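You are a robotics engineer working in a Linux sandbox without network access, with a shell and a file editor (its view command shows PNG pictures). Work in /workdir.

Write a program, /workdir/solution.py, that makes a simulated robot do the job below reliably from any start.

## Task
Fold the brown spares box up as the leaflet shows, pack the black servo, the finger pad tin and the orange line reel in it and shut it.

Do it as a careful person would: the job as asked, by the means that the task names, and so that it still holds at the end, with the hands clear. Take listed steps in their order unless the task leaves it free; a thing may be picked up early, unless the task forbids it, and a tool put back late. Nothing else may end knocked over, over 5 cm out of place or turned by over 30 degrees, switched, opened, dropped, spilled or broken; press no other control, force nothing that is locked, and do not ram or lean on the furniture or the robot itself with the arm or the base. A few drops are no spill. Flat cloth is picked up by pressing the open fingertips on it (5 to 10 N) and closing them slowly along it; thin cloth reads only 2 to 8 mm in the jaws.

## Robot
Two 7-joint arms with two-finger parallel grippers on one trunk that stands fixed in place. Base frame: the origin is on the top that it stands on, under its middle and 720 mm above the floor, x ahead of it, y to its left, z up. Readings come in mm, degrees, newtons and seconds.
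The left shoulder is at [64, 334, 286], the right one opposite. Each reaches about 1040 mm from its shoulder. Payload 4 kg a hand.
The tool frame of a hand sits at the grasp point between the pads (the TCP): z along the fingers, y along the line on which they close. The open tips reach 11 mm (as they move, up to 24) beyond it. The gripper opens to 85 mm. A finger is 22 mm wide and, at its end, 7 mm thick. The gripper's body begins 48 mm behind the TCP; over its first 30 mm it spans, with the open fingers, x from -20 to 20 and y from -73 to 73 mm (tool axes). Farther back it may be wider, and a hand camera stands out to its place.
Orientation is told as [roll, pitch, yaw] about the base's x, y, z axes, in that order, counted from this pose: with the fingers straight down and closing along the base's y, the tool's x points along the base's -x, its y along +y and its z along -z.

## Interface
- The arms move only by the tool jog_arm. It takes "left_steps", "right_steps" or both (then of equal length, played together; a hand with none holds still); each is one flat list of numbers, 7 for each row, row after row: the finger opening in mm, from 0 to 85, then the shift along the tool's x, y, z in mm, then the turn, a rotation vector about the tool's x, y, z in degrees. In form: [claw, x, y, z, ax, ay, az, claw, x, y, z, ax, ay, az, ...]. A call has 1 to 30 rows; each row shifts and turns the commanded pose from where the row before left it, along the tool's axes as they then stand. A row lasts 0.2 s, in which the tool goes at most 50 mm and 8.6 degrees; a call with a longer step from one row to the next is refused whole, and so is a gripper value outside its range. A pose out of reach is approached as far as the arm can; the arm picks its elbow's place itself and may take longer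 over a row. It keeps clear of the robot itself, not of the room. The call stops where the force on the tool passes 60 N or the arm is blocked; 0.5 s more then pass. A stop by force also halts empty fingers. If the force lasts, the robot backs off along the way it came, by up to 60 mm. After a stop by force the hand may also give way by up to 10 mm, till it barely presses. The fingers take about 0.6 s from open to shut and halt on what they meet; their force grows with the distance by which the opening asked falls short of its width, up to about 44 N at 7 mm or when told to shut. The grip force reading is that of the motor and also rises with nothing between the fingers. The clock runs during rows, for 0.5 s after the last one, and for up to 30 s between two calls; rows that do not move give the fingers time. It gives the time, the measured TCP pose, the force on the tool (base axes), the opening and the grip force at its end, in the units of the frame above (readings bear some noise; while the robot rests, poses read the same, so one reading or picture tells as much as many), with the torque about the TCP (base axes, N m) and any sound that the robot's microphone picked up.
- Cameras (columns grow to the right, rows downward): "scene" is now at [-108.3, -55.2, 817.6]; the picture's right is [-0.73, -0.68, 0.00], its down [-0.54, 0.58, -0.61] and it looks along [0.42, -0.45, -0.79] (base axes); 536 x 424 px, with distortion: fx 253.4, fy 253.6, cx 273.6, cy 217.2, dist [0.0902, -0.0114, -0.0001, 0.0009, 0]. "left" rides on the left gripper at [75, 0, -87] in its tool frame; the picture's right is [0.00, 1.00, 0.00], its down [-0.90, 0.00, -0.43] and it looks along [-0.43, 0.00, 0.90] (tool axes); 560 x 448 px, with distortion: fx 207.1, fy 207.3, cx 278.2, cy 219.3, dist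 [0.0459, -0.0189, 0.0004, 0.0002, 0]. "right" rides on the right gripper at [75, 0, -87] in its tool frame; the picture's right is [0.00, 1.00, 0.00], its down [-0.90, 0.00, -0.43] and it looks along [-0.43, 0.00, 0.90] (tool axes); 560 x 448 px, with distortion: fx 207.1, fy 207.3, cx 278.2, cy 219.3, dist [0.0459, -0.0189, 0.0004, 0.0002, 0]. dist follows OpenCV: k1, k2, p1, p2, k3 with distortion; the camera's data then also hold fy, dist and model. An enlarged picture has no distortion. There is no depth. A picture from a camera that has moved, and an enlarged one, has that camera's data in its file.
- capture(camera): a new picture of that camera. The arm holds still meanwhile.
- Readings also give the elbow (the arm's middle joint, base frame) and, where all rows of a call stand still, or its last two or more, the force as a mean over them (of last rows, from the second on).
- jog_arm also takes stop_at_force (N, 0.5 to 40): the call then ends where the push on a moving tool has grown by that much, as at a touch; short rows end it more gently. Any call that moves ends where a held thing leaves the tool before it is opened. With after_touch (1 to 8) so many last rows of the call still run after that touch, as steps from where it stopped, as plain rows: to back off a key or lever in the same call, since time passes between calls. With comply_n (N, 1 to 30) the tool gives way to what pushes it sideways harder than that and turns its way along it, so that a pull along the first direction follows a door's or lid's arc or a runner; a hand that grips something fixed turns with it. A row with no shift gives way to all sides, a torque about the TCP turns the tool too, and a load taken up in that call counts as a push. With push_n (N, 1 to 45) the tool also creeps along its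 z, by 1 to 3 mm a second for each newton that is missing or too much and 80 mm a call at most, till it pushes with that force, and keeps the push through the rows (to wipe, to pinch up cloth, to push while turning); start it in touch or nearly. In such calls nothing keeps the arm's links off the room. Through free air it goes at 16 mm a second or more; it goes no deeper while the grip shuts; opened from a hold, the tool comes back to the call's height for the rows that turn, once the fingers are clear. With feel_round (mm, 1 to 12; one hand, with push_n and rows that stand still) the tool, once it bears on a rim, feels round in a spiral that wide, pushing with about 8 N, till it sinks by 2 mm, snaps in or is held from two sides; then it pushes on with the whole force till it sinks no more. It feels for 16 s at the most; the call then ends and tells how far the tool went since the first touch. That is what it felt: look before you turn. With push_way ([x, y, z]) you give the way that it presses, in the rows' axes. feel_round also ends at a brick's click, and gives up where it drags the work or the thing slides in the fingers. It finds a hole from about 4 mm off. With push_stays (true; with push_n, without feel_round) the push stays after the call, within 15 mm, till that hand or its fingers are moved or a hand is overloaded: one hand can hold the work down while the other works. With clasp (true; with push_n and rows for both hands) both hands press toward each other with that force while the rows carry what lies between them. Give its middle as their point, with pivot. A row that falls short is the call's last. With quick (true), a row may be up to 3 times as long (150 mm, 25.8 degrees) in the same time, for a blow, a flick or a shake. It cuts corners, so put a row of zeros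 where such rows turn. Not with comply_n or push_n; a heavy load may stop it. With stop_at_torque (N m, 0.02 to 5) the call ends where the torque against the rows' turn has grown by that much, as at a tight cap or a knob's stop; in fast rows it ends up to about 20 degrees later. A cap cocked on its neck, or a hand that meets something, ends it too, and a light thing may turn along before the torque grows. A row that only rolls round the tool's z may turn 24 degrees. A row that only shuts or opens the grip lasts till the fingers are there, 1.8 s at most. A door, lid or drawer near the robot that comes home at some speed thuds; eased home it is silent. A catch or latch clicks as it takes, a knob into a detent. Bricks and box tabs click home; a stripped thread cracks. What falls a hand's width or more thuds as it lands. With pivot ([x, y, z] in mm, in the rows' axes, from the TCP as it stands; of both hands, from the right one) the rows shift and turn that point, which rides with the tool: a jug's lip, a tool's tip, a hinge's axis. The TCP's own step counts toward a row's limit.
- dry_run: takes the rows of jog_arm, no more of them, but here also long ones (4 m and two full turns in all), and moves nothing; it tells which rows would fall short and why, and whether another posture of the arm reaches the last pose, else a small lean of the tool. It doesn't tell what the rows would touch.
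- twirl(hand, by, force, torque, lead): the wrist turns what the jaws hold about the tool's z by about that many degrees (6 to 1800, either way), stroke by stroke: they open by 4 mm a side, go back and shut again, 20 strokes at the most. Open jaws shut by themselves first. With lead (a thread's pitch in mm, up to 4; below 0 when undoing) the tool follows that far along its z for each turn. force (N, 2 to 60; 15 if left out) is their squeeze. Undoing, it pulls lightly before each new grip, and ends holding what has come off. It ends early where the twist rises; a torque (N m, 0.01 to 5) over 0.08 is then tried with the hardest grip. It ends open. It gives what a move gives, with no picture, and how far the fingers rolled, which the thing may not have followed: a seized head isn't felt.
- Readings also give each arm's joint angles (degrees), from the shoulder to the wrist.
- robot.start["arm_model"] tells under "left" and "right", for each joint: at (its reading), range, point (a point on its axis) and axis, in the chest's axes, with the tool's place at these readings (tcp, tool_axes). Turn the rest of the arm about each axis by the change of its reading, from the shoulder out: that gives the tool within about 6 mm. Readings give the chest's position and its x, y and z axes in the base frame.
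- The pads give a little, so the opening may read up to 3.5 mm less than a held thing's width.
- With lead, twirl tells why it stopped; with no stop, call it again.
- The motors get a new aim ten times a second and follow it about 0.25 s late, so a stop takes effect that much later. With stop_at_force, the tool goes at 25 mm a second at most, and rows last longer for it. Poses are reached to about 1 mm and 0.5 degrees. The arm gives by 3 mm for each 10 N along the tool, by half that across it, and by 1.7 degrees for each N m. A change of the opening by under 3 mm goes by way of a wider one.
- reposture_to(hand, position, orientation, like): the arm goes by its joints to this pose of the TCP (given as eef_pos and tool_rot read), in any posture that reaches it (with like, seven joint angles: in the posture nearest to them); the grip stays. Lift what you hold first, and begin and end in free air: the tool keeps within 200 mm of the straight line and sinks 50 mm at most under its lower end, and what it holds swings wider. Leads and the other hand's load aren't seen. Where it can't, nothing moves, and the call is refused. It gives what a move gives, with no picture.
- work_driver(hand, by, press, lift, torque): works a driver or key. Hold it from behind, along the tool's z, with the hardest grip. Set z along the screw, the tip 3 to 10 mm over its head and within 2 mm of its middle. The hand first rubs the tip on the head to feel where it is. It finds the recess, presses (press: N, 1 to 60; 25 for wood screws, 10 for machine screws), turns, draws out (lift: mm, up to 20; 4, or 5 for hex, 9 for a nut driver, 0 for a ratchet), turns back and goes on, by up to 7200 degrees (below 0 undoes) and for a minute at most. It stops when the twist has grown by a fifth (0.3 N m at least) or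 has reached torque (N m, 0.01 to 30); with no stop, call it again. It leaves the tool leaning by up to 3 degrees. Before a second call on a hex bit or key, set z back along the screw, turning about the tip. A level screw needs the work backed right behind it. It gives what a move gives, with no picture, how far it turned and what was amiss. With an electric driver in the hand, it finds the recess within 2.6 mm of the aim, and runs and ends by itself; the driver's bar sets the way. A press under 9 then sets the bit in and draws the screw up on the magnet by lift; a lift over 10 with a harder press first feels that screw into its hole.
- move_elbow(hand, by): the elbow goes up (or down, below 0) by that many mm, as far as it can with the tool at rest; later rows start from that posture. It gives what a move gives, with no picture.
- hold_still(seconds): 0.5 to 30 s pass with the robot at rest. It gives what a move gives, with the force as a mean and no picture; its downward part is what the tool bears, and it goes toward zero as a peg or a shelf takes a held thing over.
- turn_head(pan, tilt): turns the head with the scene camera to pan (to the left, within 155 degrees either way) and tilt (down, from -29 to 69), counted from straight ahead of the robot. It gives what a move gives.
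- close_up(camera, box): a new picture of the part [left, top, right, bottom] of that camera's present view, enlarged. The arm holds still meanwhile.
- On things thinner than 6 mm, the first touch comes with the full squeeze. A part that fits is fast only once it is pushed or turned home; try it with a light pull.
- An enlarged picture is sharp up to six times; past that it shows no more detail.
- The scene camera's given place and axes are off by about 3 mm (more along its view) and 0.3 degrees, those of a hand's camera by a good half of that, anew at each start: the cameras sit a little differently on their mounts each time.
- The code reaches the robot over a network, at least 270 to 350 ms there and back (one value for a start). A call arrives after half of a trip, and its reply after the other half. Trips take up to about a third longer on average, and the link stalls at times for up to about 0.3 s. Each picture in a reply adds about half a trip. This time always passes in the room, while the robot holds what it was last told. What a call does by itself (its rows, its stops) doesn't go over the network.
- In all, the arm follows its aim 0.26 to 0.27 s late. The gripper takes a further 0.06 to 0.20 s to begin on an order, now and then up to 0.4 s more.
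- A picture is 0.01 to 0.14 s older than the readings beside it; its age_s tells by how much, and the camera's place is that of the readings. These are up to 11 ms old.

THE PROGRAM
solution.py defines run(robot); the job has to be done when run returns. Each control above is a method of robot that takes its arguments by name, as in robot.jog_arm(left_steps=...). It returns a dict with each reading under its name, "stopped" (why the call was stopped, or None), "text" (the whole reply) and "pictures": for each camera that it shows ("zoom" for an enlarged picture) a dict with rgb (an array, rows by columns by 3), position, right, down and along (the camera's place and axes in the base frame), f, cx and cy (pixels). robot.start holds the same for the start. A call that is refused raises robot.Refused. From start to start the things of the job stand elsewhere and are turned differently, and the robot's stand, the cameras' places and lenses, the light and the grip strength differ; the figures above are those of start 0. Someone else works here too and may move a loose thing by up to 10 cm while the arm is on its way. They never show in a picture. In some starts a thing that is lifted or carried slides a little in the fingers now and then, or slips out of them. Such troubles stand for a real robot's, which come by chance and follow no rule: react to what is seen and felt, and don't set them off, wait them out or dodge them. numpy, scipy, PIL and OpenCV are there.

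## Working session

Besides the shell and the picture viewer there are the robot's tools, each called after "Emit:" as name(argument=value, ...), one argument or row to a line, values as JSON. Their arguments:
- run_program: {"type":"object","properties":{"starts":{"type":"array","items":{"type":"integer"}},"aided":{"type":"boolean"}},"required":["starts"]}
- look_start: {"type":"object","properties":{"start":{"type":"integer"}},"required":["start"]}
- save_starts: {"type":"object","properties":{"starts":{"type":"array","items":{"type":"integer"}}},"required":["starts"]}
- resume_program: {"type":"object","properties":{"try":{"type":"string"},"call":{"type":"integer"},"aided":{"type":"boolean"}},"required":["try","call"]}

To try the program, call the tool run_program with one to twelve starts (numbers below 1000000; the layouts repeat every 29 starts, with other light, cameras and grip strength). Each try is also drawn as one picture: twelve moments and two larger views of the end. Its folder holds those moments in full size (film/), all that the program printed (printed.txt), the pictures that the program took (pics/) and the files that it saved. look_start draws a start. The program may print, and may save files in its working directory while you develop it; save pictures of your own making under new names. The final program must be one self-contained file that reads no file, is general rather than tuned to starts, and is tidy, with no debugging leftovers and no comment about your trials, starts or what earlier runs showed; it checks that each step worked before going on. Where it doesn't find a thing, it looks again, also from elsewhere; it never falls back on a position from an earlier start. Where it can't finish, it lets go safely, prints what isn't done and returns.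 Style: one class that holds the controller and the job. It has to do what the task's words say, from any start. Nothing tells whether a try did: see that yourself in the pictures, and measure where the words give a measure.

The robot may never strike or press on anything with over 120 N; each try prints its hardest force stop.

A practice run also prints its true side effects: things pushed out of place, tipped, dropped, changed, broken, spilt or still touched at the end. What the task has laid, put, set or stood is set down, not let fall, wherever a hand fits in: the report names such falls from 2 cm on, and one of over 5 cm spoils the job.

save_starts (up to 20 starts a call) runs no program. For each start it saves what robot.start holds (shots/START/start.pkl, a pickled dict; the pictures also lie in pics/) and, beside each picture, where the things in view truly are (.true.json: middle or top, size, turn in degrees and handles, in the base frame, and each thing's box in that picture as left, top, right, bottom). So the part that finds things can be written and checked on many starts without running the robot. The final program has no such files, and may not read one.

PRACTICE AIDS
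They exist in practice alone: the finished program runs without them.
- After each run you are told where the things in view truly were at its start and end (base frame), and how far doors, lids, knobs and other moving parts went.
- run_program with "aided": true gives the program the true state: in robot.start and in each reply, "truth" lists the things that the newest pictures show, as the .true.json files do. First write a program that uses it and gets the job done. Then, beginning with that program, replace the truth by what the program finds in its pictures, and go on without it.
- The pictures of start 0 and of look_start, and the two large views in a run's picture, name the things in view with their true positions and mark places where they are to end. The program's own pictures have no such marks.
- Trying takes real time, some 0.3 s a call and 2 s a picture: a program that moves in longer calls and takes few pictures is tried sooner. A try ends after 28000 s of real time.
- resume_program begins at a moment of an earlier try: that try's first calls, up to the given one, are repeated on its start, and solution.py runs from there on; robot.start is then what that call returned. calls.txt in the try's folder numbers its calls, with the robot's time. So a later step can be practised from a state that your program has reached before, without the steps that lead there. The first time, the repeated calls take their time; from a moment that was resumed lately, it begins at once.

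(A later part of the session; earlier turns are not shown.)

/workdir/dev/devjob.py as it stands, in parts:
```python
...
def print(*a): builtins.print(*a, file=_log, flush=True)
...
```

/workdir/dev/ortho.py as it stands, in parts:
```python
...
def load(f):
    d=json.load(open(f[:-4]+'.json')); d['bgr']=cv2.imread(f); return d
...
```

```bash
cd /workdir; cat src/e_move.py src/h_fold.py
```

```text
    # ------------------------------------------------------------------ moving

    def call(self, name, **arguments):
        self.reply = getattr(self.robot, name)(**arguments)
        return self.reply

    def pose(self, hand):
        turned = Rotation.from_euler("xyz", self.reply[hand + "_tool_rot"], degrees=True).as_matrix()
        return vec(*self.reply[hand + "_eef_pos"]), turned @ DOWN

    def force(self, hand):
        return vec(*self.reply[hand + "_wrist_force"])

    def settle(self, *hands):
        """After a move that was cut short, takes the measured poses as the aims."""
        for hand in hands:
            self.aim[hand] = Aim(*self.pose(hand), self.aim[hand].width)

    def chain(self, hand, angles):
        """The TCP, the tool's axes, the joints' places and the Jacobian at these joint angles."""
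        model = self.arm_model[hand]
        R, shift, points, axes = np.eye(3), self.chest, [], []
        for angle, at, point, axis in zip(angles, model["at"], np.array(model["point"]), np.array(model["axis"])):
            points.append(R @ point + shift)
            axes.append(R @ unit(axis))
            R = R @ turn(axis, angle - at)
            shift = points[-1] - R @ point
        p = R @ model["tcp"] + shift
        return p, R @ np.transpose(model["tool_axes"]), np.array(points), np.r_[np.cross(axes, p - points).T, np.transpose(axes)]

    def give(self, hand):
        """The matrix that tells how far a hand yields, where it now is, to a force on it."""
        _, R, _, J = self.chain(hand, self.reply[hand + "_joint angles"])
        return 1e-6 * J[:3] @ J[:3].T + .16 * np.eye(3) + .12 * np.outer(R[:, 2], R[:, 2])

    def shifted(self, hand, shift, step=45):
        aim = self.aim[hand]
        return aim._replace(p=aim.p + shift, step=step)

    def rows(self, hand, way):
        """The rows that lead a hand through these aims, each with the aim that it reaches."""
        p, R = self.aim[hand][:2]
        rows = []
        for aim in way:
            twist = Rotation.from_matrix(R.T @ aim.R).as_rotvec()
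            n = int(np.ceil(max(1, np.linalg.norm(aim.p - p) / aim.step, np.degrees(np.linalg.norm(twist)) / 8.4)))
            shift, part = (aim.p - p) / n, Rotation.from_rotvec(twist / n).as_matrix()
            for _ in range(n):
                row = [aim.width, *(shift @ R), *np.degrees(twist / n)]
                p, R = p + shift, R @ part
                rows.append((row, Aim(p, R, aim.width)))
        return rows

    def move(self, ways, **options):
        """Leads the hands through their lists of aims, together; tells whether they got through."""
        rows = {hand: self.rows(hand, way) for hand, way in ways.items()}
        count = max(map(len, rows.values()))
        for part in rows.values():
            last = part[-1][1]
            part += [([last.width] + [0] * 6, last)] * (count - len(part))
        for first in range(0, count, 30):
            parts = {hand: part[first:first + 30] for hand, part in rows.items()}
            self.call("jog_arm", **options,
                      **{hand + "_steps": [float(x) for row, _ in part for x in row] for hand, part in parts.items()})
            self.aim.update({hand: part[-1][1] for hand, part in parts.items()})
            if self.reply["stopped"] or any(self.lag(hand) > 8 + np.linalg.norm(self.force(hand)) for hand in rows):
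                self.settle(*rows)
                return False
        return True

    def must_move(self, ways):
        if not self.move(ways):
            raise Stuck(f"a move ended early ({self.reply['stopped'] or 'out of reach'})")

    def lag(self, hand):
        return np.linalg.norm(self.pose(hand)[0] - self.aim[hand].p)

    def polar(self, hand, aim):
        """A pose as bearing, distance and height of the wrist from the shoulder, heading and lean."""
        span = aim.p - WRIST_TO_TCP * aim.R[:, 2] - self.shoulder[hand]
        bearing = np.degrees(np.arctan2(span[1], span[0]))
        local = turn(Z, -bearing) @ aim.R
        lean = -unit(local[:2, 2]) * np.degrees(np.arccos(np.clip(-local[2, 2], -1, 1)))
        rolled = self.tool_turn(0.0, lean).T @ local
        return vec(bearing, np.hypot(*span[:2]), span[2], -np.degrees(np.arctan2(rolled[1, 0], rolled[0, 0])), *lean)

    def from_polar(self, hand, q):
        flat = q.reshape(-1, 6)
        about = turn(Z, flat[:, 0])
        R = about @ self.tool_turn(flat[:, 3], flat[:, 4:])
        p = self.shoulder[hand] + about[..., 0] * flat[:, 1:2] + flat[:, 2:3] * Z + WRIST_TO_TCP * R[..., 2]
        return p.reshape(*q.shape[:-1], 3), R.reshape(*q.shape[:-1], 3, 3)

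    def air_gap(self, hand, p, R, width, *others):
        """Least clearance of an arm in free air, from everything, with the other arm at these aims."""
        balls, ease = self.arm_shape(hand, p, R, width)
        gap = np.minimum.reduce([ease + 10, self.room_gap(hand, balls), balls[..., :4, 2].min(-1) - 40])
        if self.angles:
            gap = np.minimum(gap, self.card_gap((balls[..., :14, :] - self.place[0]) @ self.place[1], self.angles))
        for other in others:
            gap = np.minimum(gap, self.ball_gap(balls, self.arm_shape(OTHER[hand], *other[:3])[0]) - 8)
        return gap

    def arms_apart(self, hand, aim, other):
        return self.ball_gap(self.arm_shape(hand, *aim[:3])[0], self.arm_shape(OTHER[hand], *other[:3])[0])

    def route(self, hand, start, goal, other):
        """Aims that lead a hand through free air to its goal, or None."""
        a, b = self.polar(hand, start), self.polar(hand, goal)
        width = max(start.width, goal.width)
        ends = [self.air_gap(hand, *aim[:2], width, other) for aim in (start, goal)]
        if ends[1] < -12 or self.arms_apart(hand, goal, other) < 2:
            return None
        t = np.linspace(0, 1, 25)
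        rise = 5 * (np.abs(b - a) / (6, 45, 45, 8, 8, 8)).max()
        need = np.minimum.reduce([ends[0] - 3 + rise * t, ends[1] - 3 + rise * (1 - t), 0 * t + 22])
        bumps = np.stack([np.interp(t, (0, .25, .75, 1), weights) for weights in ((0, 1, 0, 0), (0, 0, 1, 0))], 1)
        line, rng = a + t[:, None] * (b - a), np.random.default_rng(2)
        bend, best = np.zeros((1, 2, 6)), None
        for spread in (1, .6, .3, 0):
            q = line + bumps @ bend
            lack = np.maximum(need - self.air_gap(hand, *self.from_polar(hand, q), width, other), 0).max(1)
            cost = lack + (np.abs(np.diff(q, axis=1)) / (6, 45, 45, 8, 8, 8)).max(2).sum(1) / 3
            k = np.argmin(cost)
            best = (lack[k], q[k], bend[k])
            if lack[k] < 1:
                break
            noise = rng.normal(size=(120, 1, 6)) + .6 * rng.normal(size=(120, 2, 6))
            noise[0] = 0
            bend = bend[k] + spread * noise * (14, 60, 60, 25, 10, 10) * rng.uniform(.3, 1, (120, 1, 1))
        if best[0] > 14:
            return None
        q = best[1]
        effort = np.r_[0, np.cumsum(1e-6 + self.efforts(*self.from_polar(hand, q)))]
        marks = np.linspace(0, effort[-1], int(effort[-1]) + 2)[1:]
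        p, R = self.from_polar(hand, np.stack([np.interp(marks, effort, column) for column in q.T], 1))
        return [Aim(*pose, goal.width, 49) for pose in zip(p, R)]

    @staticmethod
    def efforts(p, R):
        """How many rows the stretches between these poses take."""
        angles = np.degrees(Rotation.from_matrix(np.swapaxes(R[:-1], 1, 2) @ R[1:]).magnitude())
        return np.maximum(np.linalg.norm(np.diff(p, axis=0), axis=1) / 44, angles / 7.8)

    def aside(self, hand, *others):
        """A pose out of the way for a hand, on its own side, with the other arm at these aims."""
        q = np.array(list(itertools.product(np.arange(-96, 97, 12), (320, 400, 480), (170, 260, 330),
                                            (-70, 0, 70), [0], [0])), float)
        p, R = self.from_polar(hand, q)
        gap = self.air_gap(hand, p, R, self.aim[hand].width, *others)
        far = (np.abs(q - self.polar(hand, self.aim[hand])) / (6, 45, 45, 8, 8, 8)).max(1)
        apart = np.min([np.linalg.norm((p - other.p)[:, :2], axis=1) for other in others], 0)
        across = np.maximum(250 - p[:, 1] * np.sign(self.shoulder[hand][1]), 0)
        k = np.argmin(far / 2 + across / 12 - np.minimum(gap, 40) - np.minimum(apart, 350) / 12)
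        return Aim(p[k], R[k], self.aim[hand].width)

    def plans(self, goals):
        """Orders of single moves that may bring the hands to their goals, the shortest first."""
        for order in itertools.permutations(goals):
            if len(order) == 2 or self.arms_apart(order[0], goals[order[0]], self.aim[OTHER[order[0]]]) > 70:
                yield [(hand, goals[hand]) for hand in order]
        for order in itertools.permutations(goals):
            hand, other = order[0], OTHER[order[0]]
            yield [(other, self.aside(other, self.aim[hand], goals[hand]))] + [(h, goals[h]) for h in order]
        for order in itertools.permutations(goals):
            hand, other = order[0], OTHER[order[0]]
            away = self.aside(other, goals[hand])
            yield [(hand, self.aside(hand, self.aim[other], away)), (other, away)] + [(h, goals[h]) for h in order]

    def bring(self, goals):
        """Brings one hand or both through free air to these aims; a hand that is in the way goes aside."""
        for plan in self.plans(goals):
            aims, legs = dict(self.aim), []
            for hand, goal in plan:
                way = self.route(hand, aims[hand], goal, aims[OTHER[hand]])
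                if way is None:
                    break
                aims[hand] = goal
                legs.append({hand: way})
            else:
                for leg in legs:
                    self.must_move(leg)
                    self.raise_elbows()
                return
        raise Stuck("no free way for the arms")

    def raise_elbows(self):
        """Puts an elbow that has drifted sideways back on top, where the clearances count on it."""
        for hand in HANDS:
            off = self.arm_shape(hand, *self.pose(hand))[0][len(HAND_BALLS) + 3] - self.reply[hand + "_elbow"]
            if np.linalg.norm(off) > 90:
                self.call("move_elbow", hand=hand, by=float(off[2] + 30))

    # ------------------------------------------------------------------ folding

    def take_up(self, step, first):
        """Chooses how to do a step here and brings both hands over it."""
        score, hand, i, j = self.rate_step(step, self.place)
        if hand is None or score < -15:
            raise Stuck("the hands cannot both reach the card")
        origin, axes = self.place
        push, hold = step["push"], step["hold"]
        R, held = axes @ push["R"][i], Aim(origin + axes @ hold["p"][j], axes @ hold["R"][j])
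        self.bring({hand: Aim(origin + axes @ push["p"][i, first], R[first]), OTHER[hand]: held._replace(p=held.p + 65 * Z)})
        return hand, R, origin + axes @ push.get("spot", push["p"][:, 0])[i], held

    def loaded(self, hand, aim, force, step=5):
        """The aim at which a hand that stands at this aim's pose bears that force."""
        return aim._replace(p=aim.p - self.give(hand) @ force, step=step)

    def press(self, hand, held, force):
        """The aims that bring a hand down on the card with that force."""
        return [held._replace(p=held.p + 6 * Z, step=30), self.loaded(hand, held, force * Z, 6)]

    def lift_off(self, first, second):
        """Lifts one hand clear, then the other."""
        ways = {hand: [self.aim[hand]._replace(p=self.pose(hand)[0] * (1, 1, 0) + z * Z, step=step)
                       for z, step in ((self.pose(hand)[0][2] + 10, 14), (max(100, self.aim[hand].p[2] + 20), 25))]
                for hand in (first, second)}
        ways[second] = [self.aim[second]] * len(self.rows(first, ways[first])) + ways[second]
        self.must_move(ways)

    def pry(self, hand, held, crease, R, out, depth, angle, squeeze):
        """Sets the fingertips against a flap's edge and lifts it by friction; gives the crease as it was felt."""
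        holder = OTHER[hand]

        def at(r, z, force, step=45):
            return self.loaded(hand, Aim(crease + r * out + z * Z, R), force, step)

        self.must_move({holder: self.press(holder, held, 38),
                        hand: [at(depth + 11, 8, 0 * Z, 25), at(depth + 9, 0, 4 * Z, 4)]})
        self.note("down", hand, holder)
        crease[2] = self.pose(hand)[0][2] if self.force(hand)[2] > 1.5 else crease[2]
        brace = self.loaded(holder, held, 38 * Z - .6 * squeeze * out, 3)
        self.must_move({hand: [at(depth, 0, 3 * Z + out, 4), at(depth, 0, 2 * Z + squeeze * out, 3)],
                        holder: [self.aim[holder]] * 3 + [brace]})
        self.note("push", hand, holder)
        crease += (dot(self.pose(hand)[0] - crease, out) - depth) * out
        way = []
        for a in np.radians(np.arange(0, angle + 1, 3)):
            radial, across = np.cos(a) * out + np.sin(a) * Z, np.sin(a) * out - np.cos(a) * Z
            way.append(at(depth * np.cos(a), depth * np.sin(a), squeeze * radial + min(24 * a, 5) * across))
        self.must_move({hand: way})
        self.note("pried", hand, holder)
        return dot(self.force(hand), out) > .35 * squeeze

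    def fold_flap(self, name, most):
        """Pries a flap up, gets behind its edge and pushes it over as far as most."""
        step = self.flap_step(name, self.angles)
        hand, R, spot, held = self.take_up(step, 1)
        holder, R, depth, out = OTHER[hand], R[0], step["depth"], self.place[1] @ vec(*PANELS[name][2], 0)
        crease = spot + self.tip_offset(R, out)

        def at(r, z, force=0 * Z, speed=45):
            return self.loaded(hand, Aim(crease + r * out + z * Z, R), force, speed)

        self.pry(hand, held, crease, R, out, depth, 36, 18)
        way = [at(depth + 6, .55 * depth, speed=8), at(depth + 6, 3, speed=12), at(depth - 2, 2, 12 * out, 4)]
        for a in np.radians(np.arange(20, 91, 7)):
            way.append(at(depth * np.cos(a), 2 + min(depth * (np.sin(a) - .26), depth - 17), max(12 - 5 * a, 6) * out))
        self.must_move({hand: way, holder: [self.loaded(holder, held, 38 * Z - 5 * out, 2)]})
        self.note("upright", hand, holder)
        radius = depth - 13
        for part in (np.linspace(100, 125, 3), np.linspace(135, most, 4)):
            way = [at(radius * np.cos(a) + 1.5 * np.sin(a), radius * np.sin(a) + 1.5 - 1.5 * np.cos(a),
                  9 * (np.sin(a) * out - np.cos(a) * Z)) for a in np.radians(part)]
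            self.must_move({hand: way})
            self.note("over", hand, holder)
        self.lift_off(hand, holder)
        self.angles[name] = .6 * (most - 20)
        self.note("done", hand, holder)

    def sweep_ear(self, name):
        step = self.ear_step(name, self.angles)
        hand, R, _, held = self.take_up(step, 0)
        path = self.place[0] + self.ear_path(name) @ self.place[1].T
        self.must_move({OTHER[hand]: self.press(OTHER[hand], held, 18),
                        hand: [Aim(path[0], R[0], 0, 12)] + [Aim(p, R[0]) for p in path[1:]]})
        self.note("swept", hand, OTHER[hand])
        self.lift_off(hand, OTHER[hand])
        self.angles[name] = 78
        self.note("done", hand, OTHER[hand])

    def roll_front(self):
        step = self.front_step(self.angles)
        hand, R, spot, held = self.take_up(step, 1)
        holder, out = OTHER[hand], -self.place[1][:, 1]
        crease = spot + 149 * out + self.tip_offset(R[0], out)

        def at(y, z, force=0 * Z, speed=45):
            return self.loaded(hand, Aim(crease - (149 + y) * out + z * Z, R[0]), force, speed)

        self.pry(hand, held, crease, R[0], out, 50.2, 45, 14)
        self.must_move({hand: [at(-205, 32, speed=8), at(-205, 3, speed=12)], holder: [self.loaded(holder, held, 38 * Z - 4 * out, 2)]})
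        self.note("seat", hand, holder)
        self.must_move({hand: [at(y, z, f * out, 6) for y, z, f in (
            (-197, 2, 9), (-188, 20, 8), (-168, 48, 5), (-140, 68, 4), (-110, 74, 3), (-85, 72, 2), (-70, 62, 0))]})
        self.note("rolled", hand, holder)
        base = spot + self.tip_offset(R[-1]) + dot(crease - spot - 149 * out - self.tip_offset(R[0], out), out) * out

        def pinch(y, z, width, speed=45):
            return Aim(base - y * out + (z + self.reach(width) - TIP[2]) * Z, R[-1], width, speed)

        self.must_move({hand: [pinch(-70, 58, 0)]})
        self.note("turned", hand, holder)
        self.must_move({hand: [pinch(-68 - w * .38, 57, w) for w in np.linspace(0, 44, 5)] + [pinch(-85, 57, 44)] * 2})
        self.note("open", hand, holder)
        for outer, z, w in ((-104, 48, 40), (-100, 40, 36), (-99, 33, 33), (-99, 27, 28), (-99, 22, 22), (-99, 18, 16), (-99, 16, 11), (-96, 16, 3)):
            self.move({hand: [pinch(outer + w / 2, z, w, 4), pinch(outer + w / 2, z, w)]})
            self.note(f"pinch {z} {w}", hand, holder)
            if z in (40, 27, 16): self.snap((0, -90, 30), 40)
        self.move({hand: [pinch(-94, 16, 30)] * 3})
        self.note("let go", hand, holder)
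        self.lift_off(hand, holder)
        self.angles.update({"front wall": 90, "wall top": 90, "inner wall": 90, "left side": 90, "right side": 90})
        self.note("done", hand, holder)

    @staticmethod
    def reach(width):
        """How far the fingertips stand beyond the TCP at this opening."""
        return np.sqrt(57.5 ** 2 - (width / 2 - 5.5) ** 2) - 33
```

```bash
cd /workdir; cat src/d_see.py src/f_carry.py src/g_drag.py; cat dev/devjob.py dev/e8.py dev/e9.py dev/mk.sh dev/fake.py
```

```text
    # ------------------------------------------------------------------ seeing

    @staticmethod
    def project(picture, points):
        """Pixel columns and rows of base frame points, and whether they are in the picture."""
        local = (points - picture["position"]) @ np.array([picture["right"], picture["down"], picture["along"]]).T
        depth = np.maximum(local[..., 2], 1.0)
        x, y = local[..., 0] / depth, local[..., 1] / depth
        r2 = x * x + y * y
        k1, k2, p1, p2, k3 = picture.get("dist", (0,) * 5)
        gain = 1 + r2 * (k1 + r2 * (k2 + r2 * k3))
        u = (x * gain + 2 * p1 * x * y + p2 * (r2 + 2 * x * x)) * picture["f"] + picture["cx"]
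        v = (y * gain + p1 * (r2 + 2 * y * y) + 2 * p2 * x * y) * picture.get("fy", picture["f"]) + picture["cy"]
        rows, columns = picture["rgb"].shape[:2]
        return u, v, (local[..., 2] > 1) & (r2 < 3) & (u > 1) & (v > 1) & (u < columns - 2) & (v < rows - 2)

    @staticmethod
    def colours(picture):
        """Masks of the kinds of colour, judged against the green of the table."""
        if "masks" not in picture:
            rgb = cv2.GaussianBlur(picture["rgb"].astype(np.float32), (0, 0), .7) + 4
            a, b = np.log(rgb[..., 1] / rgb[..., 0]), np.log(rgb[..., 1] / rgb[..., 2])
            green = (a > .18) & (a < .55) & (b > .1) & (rgb[..., 1] > 45)
            a0, b0, g0 = [np.median(c[green]) for c in (a, b, rgb[..., 1])] if green.sum() > 2000 else (.33, .25, 100)
            a, b, light = a - a0, b - b0, rgb.max(-1) / g0
            table = (np.abs(a) < .15) & (np.abs(b) < .15) & (light > .3)
            picture["masks"] = dict(
                table=table, a=a, b=b, light=light,
                card=(a < -.42) & (a > -.7) & (b > .03) & (b < .36) & (light > .3),
                white=(np.abs(a + .34) < .1) & (b < -.07) & (b > -.35) & (light > .9),
                orange=(a < -.8) & (b > .3), purple=(a < -.5) & (b < -.5))
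        return picture["masks"]

    def sample(self, picture, image, points):
        """Values of an image of this picture at base frame points; zero outside it."""
        u, v, inside = self.project(picture, points)
        rows, columns = image.shape
        return image[np.clip(v + .5, 0, rows - 1).astype(int), np.clip(u + .5, 0, columns - 1).astype(int)] * inside

    def find_table(self, pictures):
        """The table top as four edges (outward normal, offset), the one at the robot last."""
        axis = np.arange(-1200, 1400, 8.0)
        grid = np.stack(np.broadcast_arrays(axis[:, None], axis, 0.0), -1)
        top = np.zeros(grid.shape[:2], bool)
        for picture in pictures:
            top |= self.sample(picture, self.colours(picture)["table"], grid)
        top = cv2.morphologyEx(top.astype(np.uint8), cv2.MORPH_OPEN, np.ones((5, 5), np.uint8))
        count, labels, stats, _ = cv2.connectedComponentsWithStats(top)
        points = grid[np.isin(labels, [i for i in range(1, count) if stats[i, 4] > 400])][:, :2]
        if len(points) < 2000:
            raise Stuck("the table top was not seen")
        angles = np.radians(np.arange(0, 90, .5))[:, None] + np.arange(4) * np.pi / 2
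        normals = np.stack([np.cos(angles), np.sin(angles)], -1)
        offsets = np.percentile(normals @ points[::3].T, 99.7, axis=-1) + 4
        best = np.argmin((offsets[:, 0] + offsets[:, 2]) * (offsets[:, 1] + offsets[:, 3]))
        edges = np.c_[normals[best], offsets[best]]
        self.table = edges[np.argsort(-edges[:, 2])]


    # ------------------------------------------------------------------ carrying the things

    def grip_poses(self, name, centres, headings, leans):
        """Tool poses that hold a thing which stands at these places, and their clearances by hand."""
        R = turn(Z, headings + 180.0) @ turn(Y, leans) @ DOWN
        tilt = np.radians(np.abs(leans))
        p = centres + (4 + 9 * np.cos(tilt) + 11 * np.sin(tilt))[:, None] * Z - 12 * R[..., 2]
        width = ITEMS[name][0] + 16
        balls = self.hand_balls(p, R, width)
        near = np.full(len(p), 99.0)
        if self.angles:
            near = self.card_gap((balls - self.place[0]) @ self.place[1], self.angles)
        for other, (centre, _) in self.items.items():
            if other != name:
                away = np.linalg.norm((balls[:, :2] - centre)[..., :2], axis=-1).min(1)
                near = np.minimum(near, away - ITEMS[other][1] - 13)
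        gaps = {}
        for hand in HANDS:
            shape, ease = self.arm_shape(hand, p[:, None] + np.outer((0, 75), Z), R[:, None], width)
            gaps[hand] = np.minimum(np.minimum(ease, self.room_gap(hand, shape)).min(1), 2 * near)
        return p, R, gaps

    def plan_carry(self, name, spots, costs):
        """The best hand and poses to take a thing and set it on one of these spots."""
        centre, yaw = self.items[name]
        headings = yaw + np.arange(0, 360, 180 if "servo" in name else 20)
        spot, heading = np.array(list(itertools.product(range(len(spots)), np.arange(0, 360, 30)))).T
        best = (-9.0, None)
        for lean in (0, 15, -15, 30, -30):
            if best[0] > 20 - (lean / 10) ** 2:
                break
            p, R, take = self.grip_poses(name, centre, headings, lean + 0.0 * headings)
            q, Q, leave = self.grip_poses(name, spots[spot], heading, lean + 0.0 * heading)
            for hand in HANDS:
                i = np.argmax(np.minimum(take[hand], 60))
                scores = np.minimum(np.minimum(leave[hand], take[hand][i]), 30) - (lean / 10) ** 2
                j = np.argmax(scores - costs[spot])
                if scores[j] - costs[spot[j]] > best[0]:
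                    turned = yaw + heading[j] - headings[i]
                    best = (scores[j] - costs[spot[j]], (hand, p[i], R[i], q[j], Q[j], (spots[spot[j]], turned)))
        if best[1] is None:
            raise Stuck(f"no way to carry the {name}")
        return best[1]

    def carry(self, name, spots, costs):
        hand, p, R, q, Q, end = self.plan_carry(name, spots, costs)
        width = ITEMS[name][0]
        self.bring({hand: Aim(p + 75 * Z, R, 80)})
        self.must_move({hand: [Aim(p, R, 80, 25), Aim(p, R, width - 8), Aim(p, R, width - 8), Aim(p + 75 * Z, R, width - 8, 25)]})
        self.bring({hand: Aim(q + 75 * Z, Q, width - 8)})
        self.must_move({hand: [Aim(q + 8 * Z, Q, width - 8, 25), Aim(q, Q, width - 8, 4), Aim(q, Q, width + 14), Aim(q, Q, width + 14), Aim(q + 75 * Z, Q, width + 14, 25)]})
        self.items[name] = end

    # ------------------------------------------------------------------ sliding the blank

    @staticmethod
    def as_slide(place):
        """A place of the box as x and y of the middle of the blank, and its turn."""
        origin, axes = place
        return vec(*(origin + 85 * axes[:, 1])[:2], np.degrees(np.arctan2(axes[1, 0], axes[0, 0])))

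    @staticmethod
    def from_slide(q):
        axes = turn(Z, q[..., 2].ravel()).reshape(*q.shape[:-1], 3, 3)
        return q * (1, 1, 0) - 85 * axes[..., 1], axes

    def rim(self, angles, spacing=30):
        """Points along the edges of all panels, in the box frame."""
        points = []
        for name, (R, t) in self.panel_frames(angles).items():
            outline = np.array([(x, y, CARD / 2) for x, y in PANELS[name][3]])
            for a, b in zip(outline, np.roll(outline, 1, 0)):
                points += list(np.linspace(a, b, int(np.linalg.norm(b - a) / spacing) + 1, endpoint=False) @ R.T + t)
        return np.array(points)

    def blank_gap(self, q, rim):
        """Least distance of the blank, at these slide places, from the leaflet, the table's edges and the trunk."""
        origin, axes = self.from_slide(q)
        points = origin[..., None, :] + rim @ np.swapaxes(axes, -1, -2)
        trunk = self.trunk_gap(points)
        trunk = np.where(rim[:, 2] > 5, trunk, np.maximum(trunk, 12 + trunk / 12))
        return np.minimum.reduce([self.leaflet_gap(points), self.table_gaps(points).min(-1), trunk]).min(-1)

    def slide_path(self, start, goal):
        """Slide places that lead the blank to its goal, clear of the room, and how much clearance they lack."""
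        rim, t, rng = self.rim(self.angles, 45), np.linspace(0, 1, 25), np.random.default_rng(3)
        ends = self.blank_gap(np.array([start, goal]), rim)
        rise = np.linalg.norm((goal - start) * (1, 1, 3)) / 8
        need = np.minimum.reduce([ends[0] - 2 + rise * t, ends[1] - 2 + rise * (1 - t), 0 * t + 25])
        bumps = np.stack([np.interp(t, (0, .25, .75, 1), weights) for weights in ((0, 1, 0, 0), (0, 0, 1, 0))], 1)
        line, bend = start + t[:, None] * (goal - start), np.zeros((1, 2, 3))
        for spread in (1, .5, .25, 0):
            q = line + bumps @ bend
            lack = np.maximum(need - self.blank_gap(q, rim), 0).max(1)
            k = np.argmin(lack + np.linalg.norm(np.diff(q, axis=1) * (1, 1, 3), axis=2).sum(1) / 25)
            if lack[k] < 1:
                break
            noise = rng.normal(size=(60, 1, 3)) + .6 * rng.normal(size=(60, 2, 3))
            noise[0] = 0
            bend = bend[k] + spread * noise * (45, 45, 10)
        return q[k], lack[k]

    def drag_poses(self, hand, path):
        """Ways for a hand to press on the blank all along a path: spots, poses, shapes and how far each gets."""
        spots = [(x, y, CARD) for x in (-40, 0, 40) for y in (-55, 0, 55, 190, 235, 280)]
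        styles = list(itertools.product((-110, -55, 0, 55, 110), (-34, -17, 0, 17, 34), (-22, 0, 22)))
        which = np.array(list(itertools.product(range(len(spots)), range(len(styles)))))
        spot, style = np.array(spots)[which[:, 0]], np.array(styles, float)[which[:, 1]]
        style_turn = self.tool_turn(style[:, 0], style[:, 1:])
        origin, axes = self.from_slide(path)
        at = origin + np.einsum("kij,nj->nki", axes, spot)
        span = at - self.shoulder[hand]
        bearing = np.degrees(np.arctan2(span[..., 1], span[..., 0]))
        R = turn(Z, bearing.ravel()).reshape(*bearing.shape, 3, 3) @ style_turn[:, None]
        p = at + self.tip_offset(R)
        gets, alive = np.zeros(len(p), int), np.arange(len(p))
        margin = np.full(len(p), 25.0)
        for k in range(len(path)):
            balls, ease = self.arm_shape(hand, p[alive, k][:, None] + np.outer((0, 60), Z), R[alive, k][:, None])
            gap = np.minimum(ease, self.room_gap(hand, balls)).min(1)
            gap = np.minimum(gap, self.card_gap((balls[:, 0, :14] - origin[k]) @ axes[k], self.angles) - 12)
            alive, gap = alive[gap > 2], gap[gap > 2]
            gets[alive], margin[alive] = k, np.minimum(margin[alive], gap)
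            if not len(alive):
                break
        worth = 30 * gets + margin - (np.hypot(*style[:, 1:].T) / 10) ** 2
        keep = np.concatenate([group[np.argsort(-worth[group])[:4]] for group in np.split(np.arange(len(p)), len(spots))])
        keep = keep[gets[keep] > 0]
        return dict(spot=spot[keep], p=p[keep], R=R[keep], gets=gets[keep], worth=worth[keep] - 30 * gets[keep])

    def plan_drag(self, path):
        """For each hand that takes part, its poses along as much of the path as can be done in one go."""
        ways = {hand: self.drag_poses(hand, path) for hand in HANDS}
        left, right = ways["left"], ways["right"]
        best = (0, None)
        if len(left["p"]) and len(right["p"]):
            lever = np.linalg.norm(left["spot"][:, None] - right["spot"], axis=-1)
            gets = np.minimum(left["gets"][:, None], right["gets"]) * (lever > 150)
            shapes = [self.arm_shape(hand, way["p"], way["R"])[0] for hand, way in ways.items()]
            for k in range(gets.max() + 1):
                i, j = np.nonzero(gets >= max(k, 1))
                near = self.ball_gap(shapes[0][i, k], shapes[1][j, k]) < 25
                gets[i[near], j[near]] = max(k - 1, 0)
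            worth = 30 * gets + np.minimum(left["worth"][:, None], right["worth"]) + lever / 20
            i, j = np.unravel_index(np.argmax(worth * (gets > 0)), worth.shape)
            if gets[i, j]:
                best = (gets[i, j], {"left": i, "right": j})
        for hand, way in ways.items():
            level = np.argmax(np.r_[np.abs(path[:, 2] - path[0, 2]) > 2.5, True]) - 1
            if len(way["p"]):
                gets = np.minimum(way["gets"], level)
                i = np.argmax(30 * gets + way["worth"] - np.abs(way["spot"][:, 1] - 85) / 20)
                if gets[i] >= max(best[0], 1):
                    best = (gets[i], {hand: i})
        if best[1] is None:
            return 0, None
        return best[0], {hand: (ways[hand]["p"][i, :best[0] + 1], ways[hand]["R"][i, :best[0] + 1])
                         for hand, i in best[1].items()}

    def drag(self, poses, force=10.0, speed=14):
        """Presses the blank with the fingertips and slides it through these poses."""
        self.bring({hand: Aim(p[0] + 65 * Z, R[0]) for hand, (p, R) in poses.items()})
        sunk = force / STIFF_DOWN * Z
        self.must_move({hand: [Aim(p[0] + 8 * Z, R[0], 0, 30), Aim(p[0] - sunk, R[0], 0, 5)]
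                        for hand, (p, R) in poses.items()})
        effort = np.max([np.maximum(self.efforts(p, R), np.linalg.norm(np.diff(p, axis=0), axis=1) / speed)
                         for p, R in poses.values()], 0)
        ways = {hand: [] for hand in poses}
        for hand, (p, R) in poses.items():
            short = (force - self.force(hand)[2]) / STIFF_DOWN
            p = p - sunk - np.clip(short, -3, 3) * Z
            for k, count in enumerate(np.ceil(effort)):
                ways[hand].append(Aim(p[k + 1], R[k + 1], 0, np.linalg.norm(p[k + 1] - (p[k] if k else self.aim[hand].p)) / count + .01))
        self.must_move(ways)
        self.must_move({hand: [self.shifted(hand, 12 * Z, 6), self.shifted(hand, 75 * Z)] for hand in poses})

    def slide_to(self, goal, close=10.0):
        """Slides the blank to a slide place, in as many goes as it takes."""
        for _ in range(9):
            now = self.as_slide(self.place)
            goal = goal + (0, 0, wrap(goal[2] - now[2]) + now[2] - goal[2])
            if np.linalg.norm((goal - now) * (1, 1, 4)) < close:
                return
            path = self.slide_path(now, goal)[0]
            length = np.r_[0, np.cumsum(np.linalg.norm(np.diff(path, axis=0) * (1, 1, 3), axis=1))]
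            marks = np.linspace(0, min(length[-1], 260), int(min(length[-1], 260) / 28) + 2)
            path = np.stack([np.interp(marks, length, column) for column in path.T], 1)
            count, poses = self.plan_drag(path)
            if poses is None:
                path[:, 2] = path[0, 2]
                count, poses = self.plan_drag(path)
            if poses is None:
                raise Stuck("the blank cannot be slid to where both hands reach it")
            self.drag(poses)
            self.place = self.from_slide(path[count])
            self.find_box()


import builtins, time, pickle, traceback, os
np.set_printoptions(precision=1, suppress=True, linewidth=220)
_log = open('log.txt', 'w')
def print(*a): builtins.print(*a, file=_log, flush=True)
SHORT = lambda n: ''.join(w[0] for w in n.split()).upper() if ' ' in n else n


class Dev(BoxJob):
    def __init__(self, robot):
        self.T = {}; self.ncall = 0
        if 'STATE' in globals():
            import base64
            self.__dict__.update(pickle.loads(base64.b64decode(STATE))); self.robot = robot; self.reply = robot.start
            self.aim = {h: Aim(*x) for h, x in self.aim.items()}; self.cache = {}
        else:
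            BoxJob.__init__(self, robot)
        self.upd(robot.start)

    def upd(self, r):
        for t in r.get('truth', []) or []:
            self.T[t['name'].replace('brown spares box', '').strip() or 'box'] = t

    def call(self, name, **a):
        before = self.reply
        with open('states.pkl', 'ab') as f:
            pickle.dump((self.ncall, {k: ({h: tuple(x) for h, x in v.items()} if k == 'aim' else {a: b for a, b in v.items() if a != 'masks'} | {'rgb': np.zeros((424, 536, 0))} if k == 'scene' else v) for k, v in self.__dict__.items() if k not in ('robot', 'reply', 'cache')}), f)
        r = getattr(self.robot, name)(**a)
        if name in ('jog_arm', 'move_elbow'):
            keep = lambda d: {k: v for k, v in d.items() if k not in ('pictures', 'truth', 'arm_model')}
            with open('calls.pkl', 'ab') as f: pickle.dump((name, a, keep(before), keep(r)), f)
        if 'left_eef_pos' in r: self.reply = r
        self.upd(r); self.ncall += 1
        if r.get('stopped'): print('STOP', name, r['stopped'][:90])
        if name == 'move_elbow': print('elbow', a['hand'], round(a['by']), before[a['hand'] + '_joint angles'][2], r[a['hand'] + '_joint angles'][2])
        return r

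    def true_place(self):
        b = self.T['box']; o = vec(*b['centre'][:2], 0); yaw = b['yaw']
        t = self.T.get('lid flap')
        if t and abs(self.T['lid']['now']) < 3 and abs(self.T['back wall']['now']) < 3:
            d = vec(*t['pivot']) - o; yaw += wrap(np.degrees(np.arctan2(d[1], d[0])) - 90 - yaw)
        return o, turn(Z, yaw)

    def find_box(self):
        self.call('capture', camera='scene')
        was = self.as_slide(self.place) if self.place else None
        self.place = self.true_place()
        print(self.ncall, 'box', self.reply['time'], self.as_slide(self.place), 'expected', was)

    def truths(self):
        t = self.T['leaflet']; self.leaflet = (vec(*t['centre'][:2], 0), turn(Z, t['yaw']))
        self.place = self.true_place()
        for n in ITEMS:
            if n in self.T: self.items[n] = (vec(*self.T[n]['centre'][:2], self.T[n]['foot_top_z'][0]), self.T[n]['yaw'])

    def ang(self):
        return ' '.join(f"{SHORT(k)}{round(v['now'])}" for k, v in self.T.items() if 'now' in v and abs(v['now']) > 1.5)

    def note(self, tag, *hands):
        o, B = self.place; to, tB = self.true_place()
        s = f"{self.reply['time']:.0f} {tag}:"
        for h in hands[:getattr(self, 'nh', 2)]:
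            p, R = self.pose(h); tip = p + self.reach(np.clip(self.reply[h + '_gripper_width'], 0, 85)) * R[:, 2]
            s += f" {h[0]} tip{(tip - o) @ B} e{np.round((p - self.aim[h].p) @ B).astype(int)} F{np.round(self.force(h) @ B).astype(int)}"
            if self.aim[h].width: s += f" w{self.reply[h + '_gripper_width']}/{self.reply[h + '_grip_force']}"
        snd = [l for l in self.reply['text'].split('\n') if 'sound' in l.lower() or 'click' in l.lower() or 'thud' in l.lower()]
        print(self.ncall, s, '|', self.ang(), '| box', np.round((to - o) @ B)[:2], round(np.degrees(np.arcsin((B.T @ tB)[1, 0])), 1), self.T['box']['tilt'] or '', *snd)

    def snap(self, pt=(0, 0, 20), half=55):
        d = self.scene; o, B = self.place
        u, v, _ = self.project(d, o + B @ vec(*pt))
        self.call('close_up', camera='scene', box=[int(max(0, u - half)), int(max(0, v - half * .8)), int(min(535, u + half)), int(min(423, v + half * .8))])

    def look_at(self, p):
        d = p - vec(0, 0, 815)
        self.call('turn_head', pan=float(np.degrees(np.arctan2(d[1], d[0]))), tilt=float(min(68, np.degrees(np.arctan2(-d[2], np.hypot(*d[:2]) + 100)))))
        self.scene = self.call('capture', camera='scene')['pictures']['scene']

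    def rate_step(self, step, place, enough=-99.0):
        r = BoxJob.rate_step(self, step, place, enough)
        if enough == -99 and r[1]:
            R = step['push']['R'][r[2], 0]; H = step['hold']['R'][r[3]]
            print('  plan', round(r[0]), r[1], 'push x', R[:, 0], 'z', R[:, 2], step['push']['p'][r[2], 0], 'hold', step['hold']['spot'][r[3]], 'x', H[:, 0], 'z', H[:, 2])
        return r

    def route(self, hand, start, goal, other):
        w = BoxJob.route(self, hand, start, goal, other)
        if getattr(self, 'verbose', 0): print('   route', hand, self.polar(hand, start), '->', self.polar(hand, goal), goal.p, w and len(w), round(float(self.air_gap(hand, *goal[:3], other))))
        return w
def run(robot):
    j = Dev(robot); j.verbose=0
    try:
        j.find_table(list(robot.start['pictures'].values())); j.truths()
        j.raise_elbows()
        j.carry('orange line reel', vec((330, -330, 0), (360, -320, 0)), vec(0, 0))
        j.carry('finger pad tin', vec((180, -210, 0),(200,-230,0)), vec(0, 0))
        j.look_at(vec(350, 50, 0))
        j.slide_to(j.as_slide((vec(425, -90, 0), turn(Z, 42))))
        for n in ('right side', 'left side'):
            j.fold_flap(n, 161); j.snap(); j.find_box()
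        for n in ('right front ear', 'left front ear', 'right back ear', 'left back ear'):
            j.sweep_ear(n)
        j.snap()
    except Exception:
        print(traceback.format_exc())
def run(robot):
    j = Dev(robot); j.nh = 1
    try:
        j.roll_front(); j.snap()
    except Exception:
        print(traceback.format_exc())
#!/bin/bash
# mk.sh eN [run call] : build experiment (with the state saved after that call of that run)
cd /workdir; cat src/*.py dev/devjob.py dev/$1.py > solution.py
if [ -n "$2" ]; then python - $2 $3 >> solution.py <<'P'
import sys,glob,pickle,base64
f=open(glob.glob(f'/workdir/runs/{sys.argv[1]}*')[0]+'/states.pkl','rb')
while 1:
    n,s=pickle.load(f)
    if n==int(sys.argv[2]): break
print('STATE =',repr(base64.b64encode(pickle.dumps(s))))
P
fi
python -m py_compile solution.py
"""kinematic fake robot for dry tests: python dev/fake.py START"""
import sys,pickle,json,os,copy,numpy as np
sys.path.insert(0,'/workdir/dev')
from maps import truth
from scipy.spatial.transform import Rotation as Rot
DOWN=np.diag([-1.,1,-1])
class Fake:
    class Refused(Exception): pass
    def __init__(s,n):
        s.start=pickle.load(open(f'/workdir/shots/{n}/start.pkl','rb')); s.start['truth']=list(truth(n).values()); s.r=dict(s.start); s.r.pop('truth'); s.job=None
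    def jog_arm(s,**a):
        s.r=dict(s.r)
        for h in ('left','right'):
            if h+'_steps' in a:
                rows=np.array(a[h+'_steps']).reshape(-1,7); assert len(rows)<=30
                p=np.array(s.r[h+'_eef_pos'],float); R=Rot.from_euler('xyz',s.r[h+'_tool_rot'],degrees=True).as_matrix()@DOWN
                for r in rows:
                    assert np.linalg.norm(r[1:4])<=50 and np.linalg.norm(r[4:])<=8.6 and 0<=r[0]<=85,r
                    p=p+R@r[1:4]; R=R@Rot.from_rotvec(np.radians(r[4:])).as_matrix()
                s.r[h+'_eef_pos']=list(p); s.r[h+'_tool_rot']=list(Rot.from_matrix(R@DOWN).as_euler('xyz',degrees=True)); s.r[h+'_gripper_width']=r[0]
        s.r['time']+=.9+.2*len(rows); return s.r
    def __getattr__(s,n): return lambda **a:s.r
if __name__=='__main__':
    os.chdir('/tmp'); g={}; exec(open('/workdir/solution.py').read(),g)
    D=g['Dev']; D.find_box=lambda s:g['print']('box',s.reply['time'],s.as_slide(s.place)); D.raise_elbows=lambda s:None
    F=Fake(int(sys.argv[1]))
    if 'STATE' in g:
        import base64; st=pickle.loads(base64.b64decode(g['STATE']))
        for h,(p,R,*_) in st['aim'].items():
            for d in (F.r,F.start): d[h+'_eef_pos']=list(p); d[h+'_tool_rot']=list(Rot.from_matrix(R@DOWN).as_euler('xyz',degrees=True))
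        if len(sys.argv)>2: x,y,a=eval(sys.argv[2]); st['place']=(np.array([x,y,0.]),Rot.from_euler('z',a,degrees=True).as_matrix()); g['STATE']=base64.b64encode(pickle.dumps(st))
    import time; t=time.time(); g['run'](F); print(open('log.txt').read()[-6000:],time.time()-t)
```

```bash
cd /workdir; cat runs/023_start17/log.txt | cut -c1-260; ls runs/023_start17 runs/023_start17/pics; nproc; free -g
```

```text
  plan 28 right push x [ 0. -1. -0.] z [ 0.1  0.  -1. ] [  -2.9 -222.4   26. ] hold [ 0. 75.  3.] x [ 0.7 -0.7  0.1] z [ 0.  -0.1 -1. ]
elbow right 49 37.6 23.4
118 281 down: r tip[  -0.8 -221.7    0.3] e[ 0 -3  2] F[-1  0  6] | LS65 LBE74 RBE74 RS66 LFE74 RFE75 | box [0. 0.] 0.0 
119 283 push: r tip[  -0.4 -210.5    0.2] e[ -1 -11   3] F[  0 -11   5] | LS65 LBE74 RBE74 RS66 LFE74 RFE75 | box [ 1. -1.] 0.0 
120 287 pried: r tip[  -0.4 -197.9   34.4] e[  0 -13   4] F[  1 -13   7] | LS65 LBE74 RBE74 RS66 LFE74 RFE75 IW24 | box [0. 0.] 0.0 
121 290 seat: r tip[  -0.9 -216.8    1. ] e[-1 -1 -2] F[0 0 0] | LS65 LBE74 RBE74 RS66 LFE74 RFE75 IW8 | box [0. 0.] 0.0 
123 298 rolled: r tip[  0.2 -81.2  68.3] e[0 0 6] F[ 0  1 10] | LS67 LBE74 RBE74 RS68 FW78 LFE105 RFE75 IW24 | box [ 1. -1.] 0.0 
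124 301 turned: r tip[  1.7 -71.2  61.8] e[ 1 -1  2] F[3 1 8] | LS71 LBE74 RBE74 RS72 FW88 LFE122 RFE75 IW24 | box [ 1. -1.] 0.0 
125 303 open: r tip[ -0.5 -85.   60.3] e[0 0 2] F[-1  2  8] w44.5/2.3 | LS75 LBE74 RBE74 RS76 FW94 LFE126 RFE75 IW21 | box [ 1. -1.] 0.0 
126 304 pinch 48 40: r tip[ -0.6 -82.2  57.6] e[0 1 8] F[-4  5 20] w41.6/5.8 | LS78 LBE74 RBE74 RS79 FW96 LFE130 RFE75 IW24 | box [ 1. -1.] 0.0 
127 306 pinch 40 36: r tip[ -0.7 -79.2  56.3] e[-1  2 15] F[-8  6 34] w38.2/8.1 | LS79 LBE74 RBE74 RS80 FW96 LFE131 RFE75 IW25 | box [ 1. -1.] 0.0 
129 308 pinch 33 33: r tip[ -0.6 -79.6  54.8] e[ 0  2 20] F[-10   9  46] w35.9/10.0 | LS80 LBE74 RBE74 RS81 FW95 LFE132 WT56 RFE130 IW27 | box [ 1. -1.] 0.0 
STOP jog_arm stopped in row 3 (right hand): the force on the tool passed its limit at 62 N (the reading
130 309 pinch 27 28: r tip[ -0.8 -75.6  57.3] e[0 0 0] F[-3  0 10] w28.3/1.8 | LS80 LBE74 RBE74 RS81 FW94 LFE123 WT57 RFE119 IW23 | box [ 1. -1.] 0.0 
STOP jog_arm stopped in row 10 (right hand): the force on the tool passed its limit at 64 N (the readin
132 312 pinch 22 22: r tip[ -0.1 -82.2  53.1] e[0 0 0] F[-3  0  9] w22.4/0.1 | LS87 LBE74 RBE74 RS86 FW91 LFE108 WT72 RFE97 IW20 | box [ 1. -1.] 0.0 
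133 315 pinch 18 16: r tip[  4.4 -90.1  32.2] e[ 4  1 12] F[-4  3 34] w29.8/24.5 | LS91 LBE74 RBE74 RS90 FW91 LFE91 WT98 RFE90 IW58 | box [ 1. -1.] 0.0 
134 316 pinch 16 11: r tip[  4.8 -89.6  29.9] e[ 5  4 11] F[-1  6 34] w31.7/23.5 | LS91 LBE74 RBE74 RS90 FW90 LFE90 WT98 RFE90 IW58 | box [ 1. -1.] 0.0 
136 318 pinch 16 3: r tip[  4.9 -89.7  29.4] e[ 5  4 11] F[-2  8 33] w31.7/22.4 | LS91 LBE74 RBE74 RS90 FW90 LFE90 WT98 RFE90 IW59 | box [ 1. -1.] 0.0 
STOP jog_arm stopped in row 1 (right hand): the held thing left the tool; the commanded pose is now the
138 321 let go: r tip[  4.9 -88.4  32.3] e[0 0 0] F[0 2 4] w33.4/0.3 | LS89 LBE73 RBE74 RS89 FW87 LFE89 WT86 RFE90 IW43 | box [  1. -13.] 0.0 
Traceback (most recent call last):
  File "solution.py", line 993, in run
    j.roll_front(); j.snap()
    ~~~~~~~~~~~~^^
  File "solution.py", line 891, in roll_front
    self.lift_off(hand, holder)
    ~~~~~~~~~~~~~^^^^^^^^^^^^^^
  File "solution.py", line 798, in lift_off
    self.must_move(ways)
    ~~~~~~~~~~~~~~^^^^^^
  File "solution.py", line 453, in must_move
    raise Stuck(f"a move ended early ({self.reply['stopped'] or 'out of reach'})")
<run_path>.Stuck: a move ended early (out of reach)

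runs/023_start17:
calls.pkl
calls.txt
film
film.png
log.txt
pics
printed.txt
solution.py
states.pkl

runs/023_start17/pics:
149_scene.json
149_scene.png
165_zoom.json
165_zoom.png
168_zoom.json
168_zoom.png
172_zoom.json
172_zoom.png
175_zoom.json
175_zoom.png
2
               total        used        free      shared  buff/cache   available
Mem:               3           0           3           0           0           3
Swap:              0           0           0
```

View /workdir/start0/pics/000_scene.png

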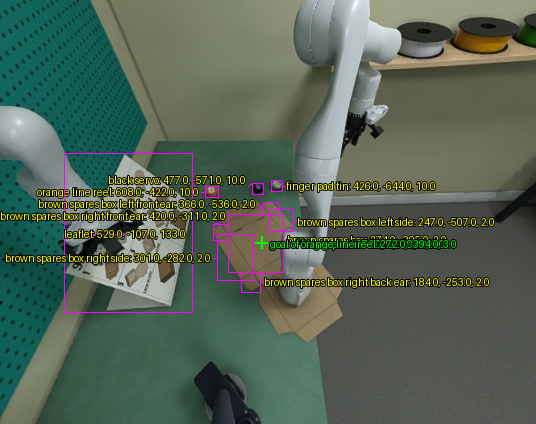

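```bash
cd /workdir; python - <<'P'
from PIL import Image
ims=[Image.open(f'runs/023_start17/pics/{n}_zoom.png') for n in (172,175)]
print([i.size for i in ims])
W=sum(i.size[0] for i in ims); H=max(i.size[1] for i in ims)
o=Image.new('RGB',(W,H)); x=0
for i in ims: o.paste(i,(x,0)); x+=i.size[0]
o.save('/tmp/a.png')
P
cat runs/023_start17/printed.txt | tail -20; cat runs/023_start17/calls.txt | tail -12; python - <<'P'
import json
d=json.load(open('/workdir/shots/17/pics/000_scene.true.json'))
for t in (d if isinstance(d,list) else d.get('things',d)):
    print(str(t)[:420])
P
```

```text
[(536, 421), (536, 421)]
128 306.1 s close_up
129 307.7 s jog_arm
130 309.1 s jog_arm
131 309.4 s close_up
132 312.3 s jog_arm
133 315.1 s jog_arm
134 316.3 s jog_arm
135 316.6 s close_up
136 318.0 s jog_arm
137 318.3 s close_up
138 320.8 s jog_arm
139 323.4 s jog_arm
{'name': 'brown spares box', 'centre': [259.0, 289.0, 2.0], 'size': [183.0, 193.0, 3.0], 'yaw': 17.0, 'tilt': 0, 'foot_top_z': [0.0, 3.0], 'box': [238, 183, 287, 224]}
{'name': 'black servo', 'centre': [91.0, -174.0, 10.0], 'size': [54.0, 41.0, 20.0], 'yaw': -64.0, 'tilt': 0, 'foot_top_z': [0.0, 20.0], 'box': [338, 281, 354, 294]}
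{'name': 'brown spares box inside', 'top': [258.0, 291.0, 3.0], 'size': [156.0, 156.0], 'yaw': 17.0}
{'name': 'finger pad tin', 'centre': [96.0, 142.0, 10.0], 'size': [49.0, 49.0, 19.0], 'yaw': 12.0, 'tilt': 0, 'foot_top_z': [0.0, 19.0], 'box': [268, 240, 279, 253]}
{'name': 'orange line reel', 'centre': [238.0, -94.0, 10.0], 'size': [50.0, 50.0, 19.0], 'yaw': 108.0, 'tilt': 0, 'foot_top_z': [0.0, 19.0], 'box': [333, 238, 346, 251]}
{'name': 'leaflet', 'centre': [530.0, 357.0, 133.0], 'size': [420.0, 193.0, 265.0], 'yaw': -88.0, 'tilt': 0, 'foot_top_z': [0.0, 265.0], 'box': [233, 85, 335, 187]}
{'name': 'brown spares box right lid wing', 'centre': [288.0, 551.0, 2.0], 'handles': [[298.0, 565.0, 2.0]], 'moves': 'turns', 'axis': [0.3, -0.95, 0.0], 'pivot': [271.0, 542.0, 2.0], 'now': 0.0, 'shut_open': [90.0, 0.0], 'box': [207, 170, 237, 182]}
{'name': 'brown spares box inner wall', 'centre': [311.0, 121.0, 2.0], 'handles': [[316.0, 105.0, 2.0]], 'moves': 'turns', 'axis': [-0.95, -0.3, 0.0], 'pivot': [304.0, 144.0, 2.0], 'now': 0.0, 'shut_open': [90.0, 0.0], 'box': [292, 193, 307, 228]}
{'name': 'brown spares box right back ear', 'centre': [333.0, 439.0, 2.0], 'handles': [[323.0, 458.0, 2.0]], 'moves': 'turns', 'axis': [0.95, 0.3, 0.0], 'pivot': [342.0, 413.0, 2.0], 'now': 0.0, 'shut_open': [90.0, 0.0], 'box': [238, 174, 251, 183]}
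{'name': 'brown spares box wall top', 'centre': [303.0, 147.0, 2.0], 'moves': 'turns', 'axis': [-0.95, -0.3, 0.0], 'pivot': [302.0, 150.0, 2.0], 'now': -0.0, 'shut_open': [90.0, 0.0], 'box': [290, 192, 298, 226]}
{'name': 'brown spares box front wall', 'centre': [295.0, 173.0, 2.0], 'moves': 'turns', 'axis': [-0.95, -0.3, 0.0], 'pivot': [288.0, 197.0, 2.0], 'now': -0.0, 'shut_open': [90.0, 0.0], 'box': [280, 190, 296, 226]}
{'name': 'brown spares box right front ear', 'centre': [406.0, 207.0, 2.0], 'handles': [[409.0, 184.0, 2.0]], 'moves': 'turns', 'axis': [-0.95, -0.3, 0.0], 'pivot': [398.0, 235.0, 2.0], 'now': -0.0, 'shut_open': [90.0, 0.0], 'box': [286, 182, 299, 191]}
{'name': 'brown spares box left front ear', 'centre': [185.0, 138.0, 2.0], 'handles': [[201.0, 119.0, 2.0]], 'moves': 'turns', 'axis': [-0.95, -0.3, 0.0], 'pivot': [175.0, 165.0, 2.0], 'now': -0.0, 'shut_open': [90.0, 0.0], 'box': [277, 225, 292, 235]}
{'name': 'brown spares box right side', 'centre': [370.0, 324.0, 2.0], 'moves': 'turns', 'axis': [0.3, -0.95, 0.0], 'pivot': [346.0, 317.0, 2.0], 'now': 0.0, 'shut_open': [90.0, 0.0], 'box': [248, 175, 287, 190]}
{'name': 'brown spares box lid', 'centre': [188.0, 516.0, 2.0], 'moves': 'turns', 'axis': [0.95, 0.3, 0.0], 'pivot': [215.0, 428.0, 2.0], 'now': 0.0, 'shut_open': [90.0, 0.0], 'box': [188, 176, 238, 207]}
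{'name': 'brown spares box back wall', 'centre': [223.0, 405.0, 2.0], 'moves': 'turns', 'axis': [0.95, 0.3, 0.0], 'pivot': [230.0, 381.0, 2.0], 'now': -0.0, 'shut_open': [90.0, 0.0], 'box': [232, 181, 248, 216]}
```

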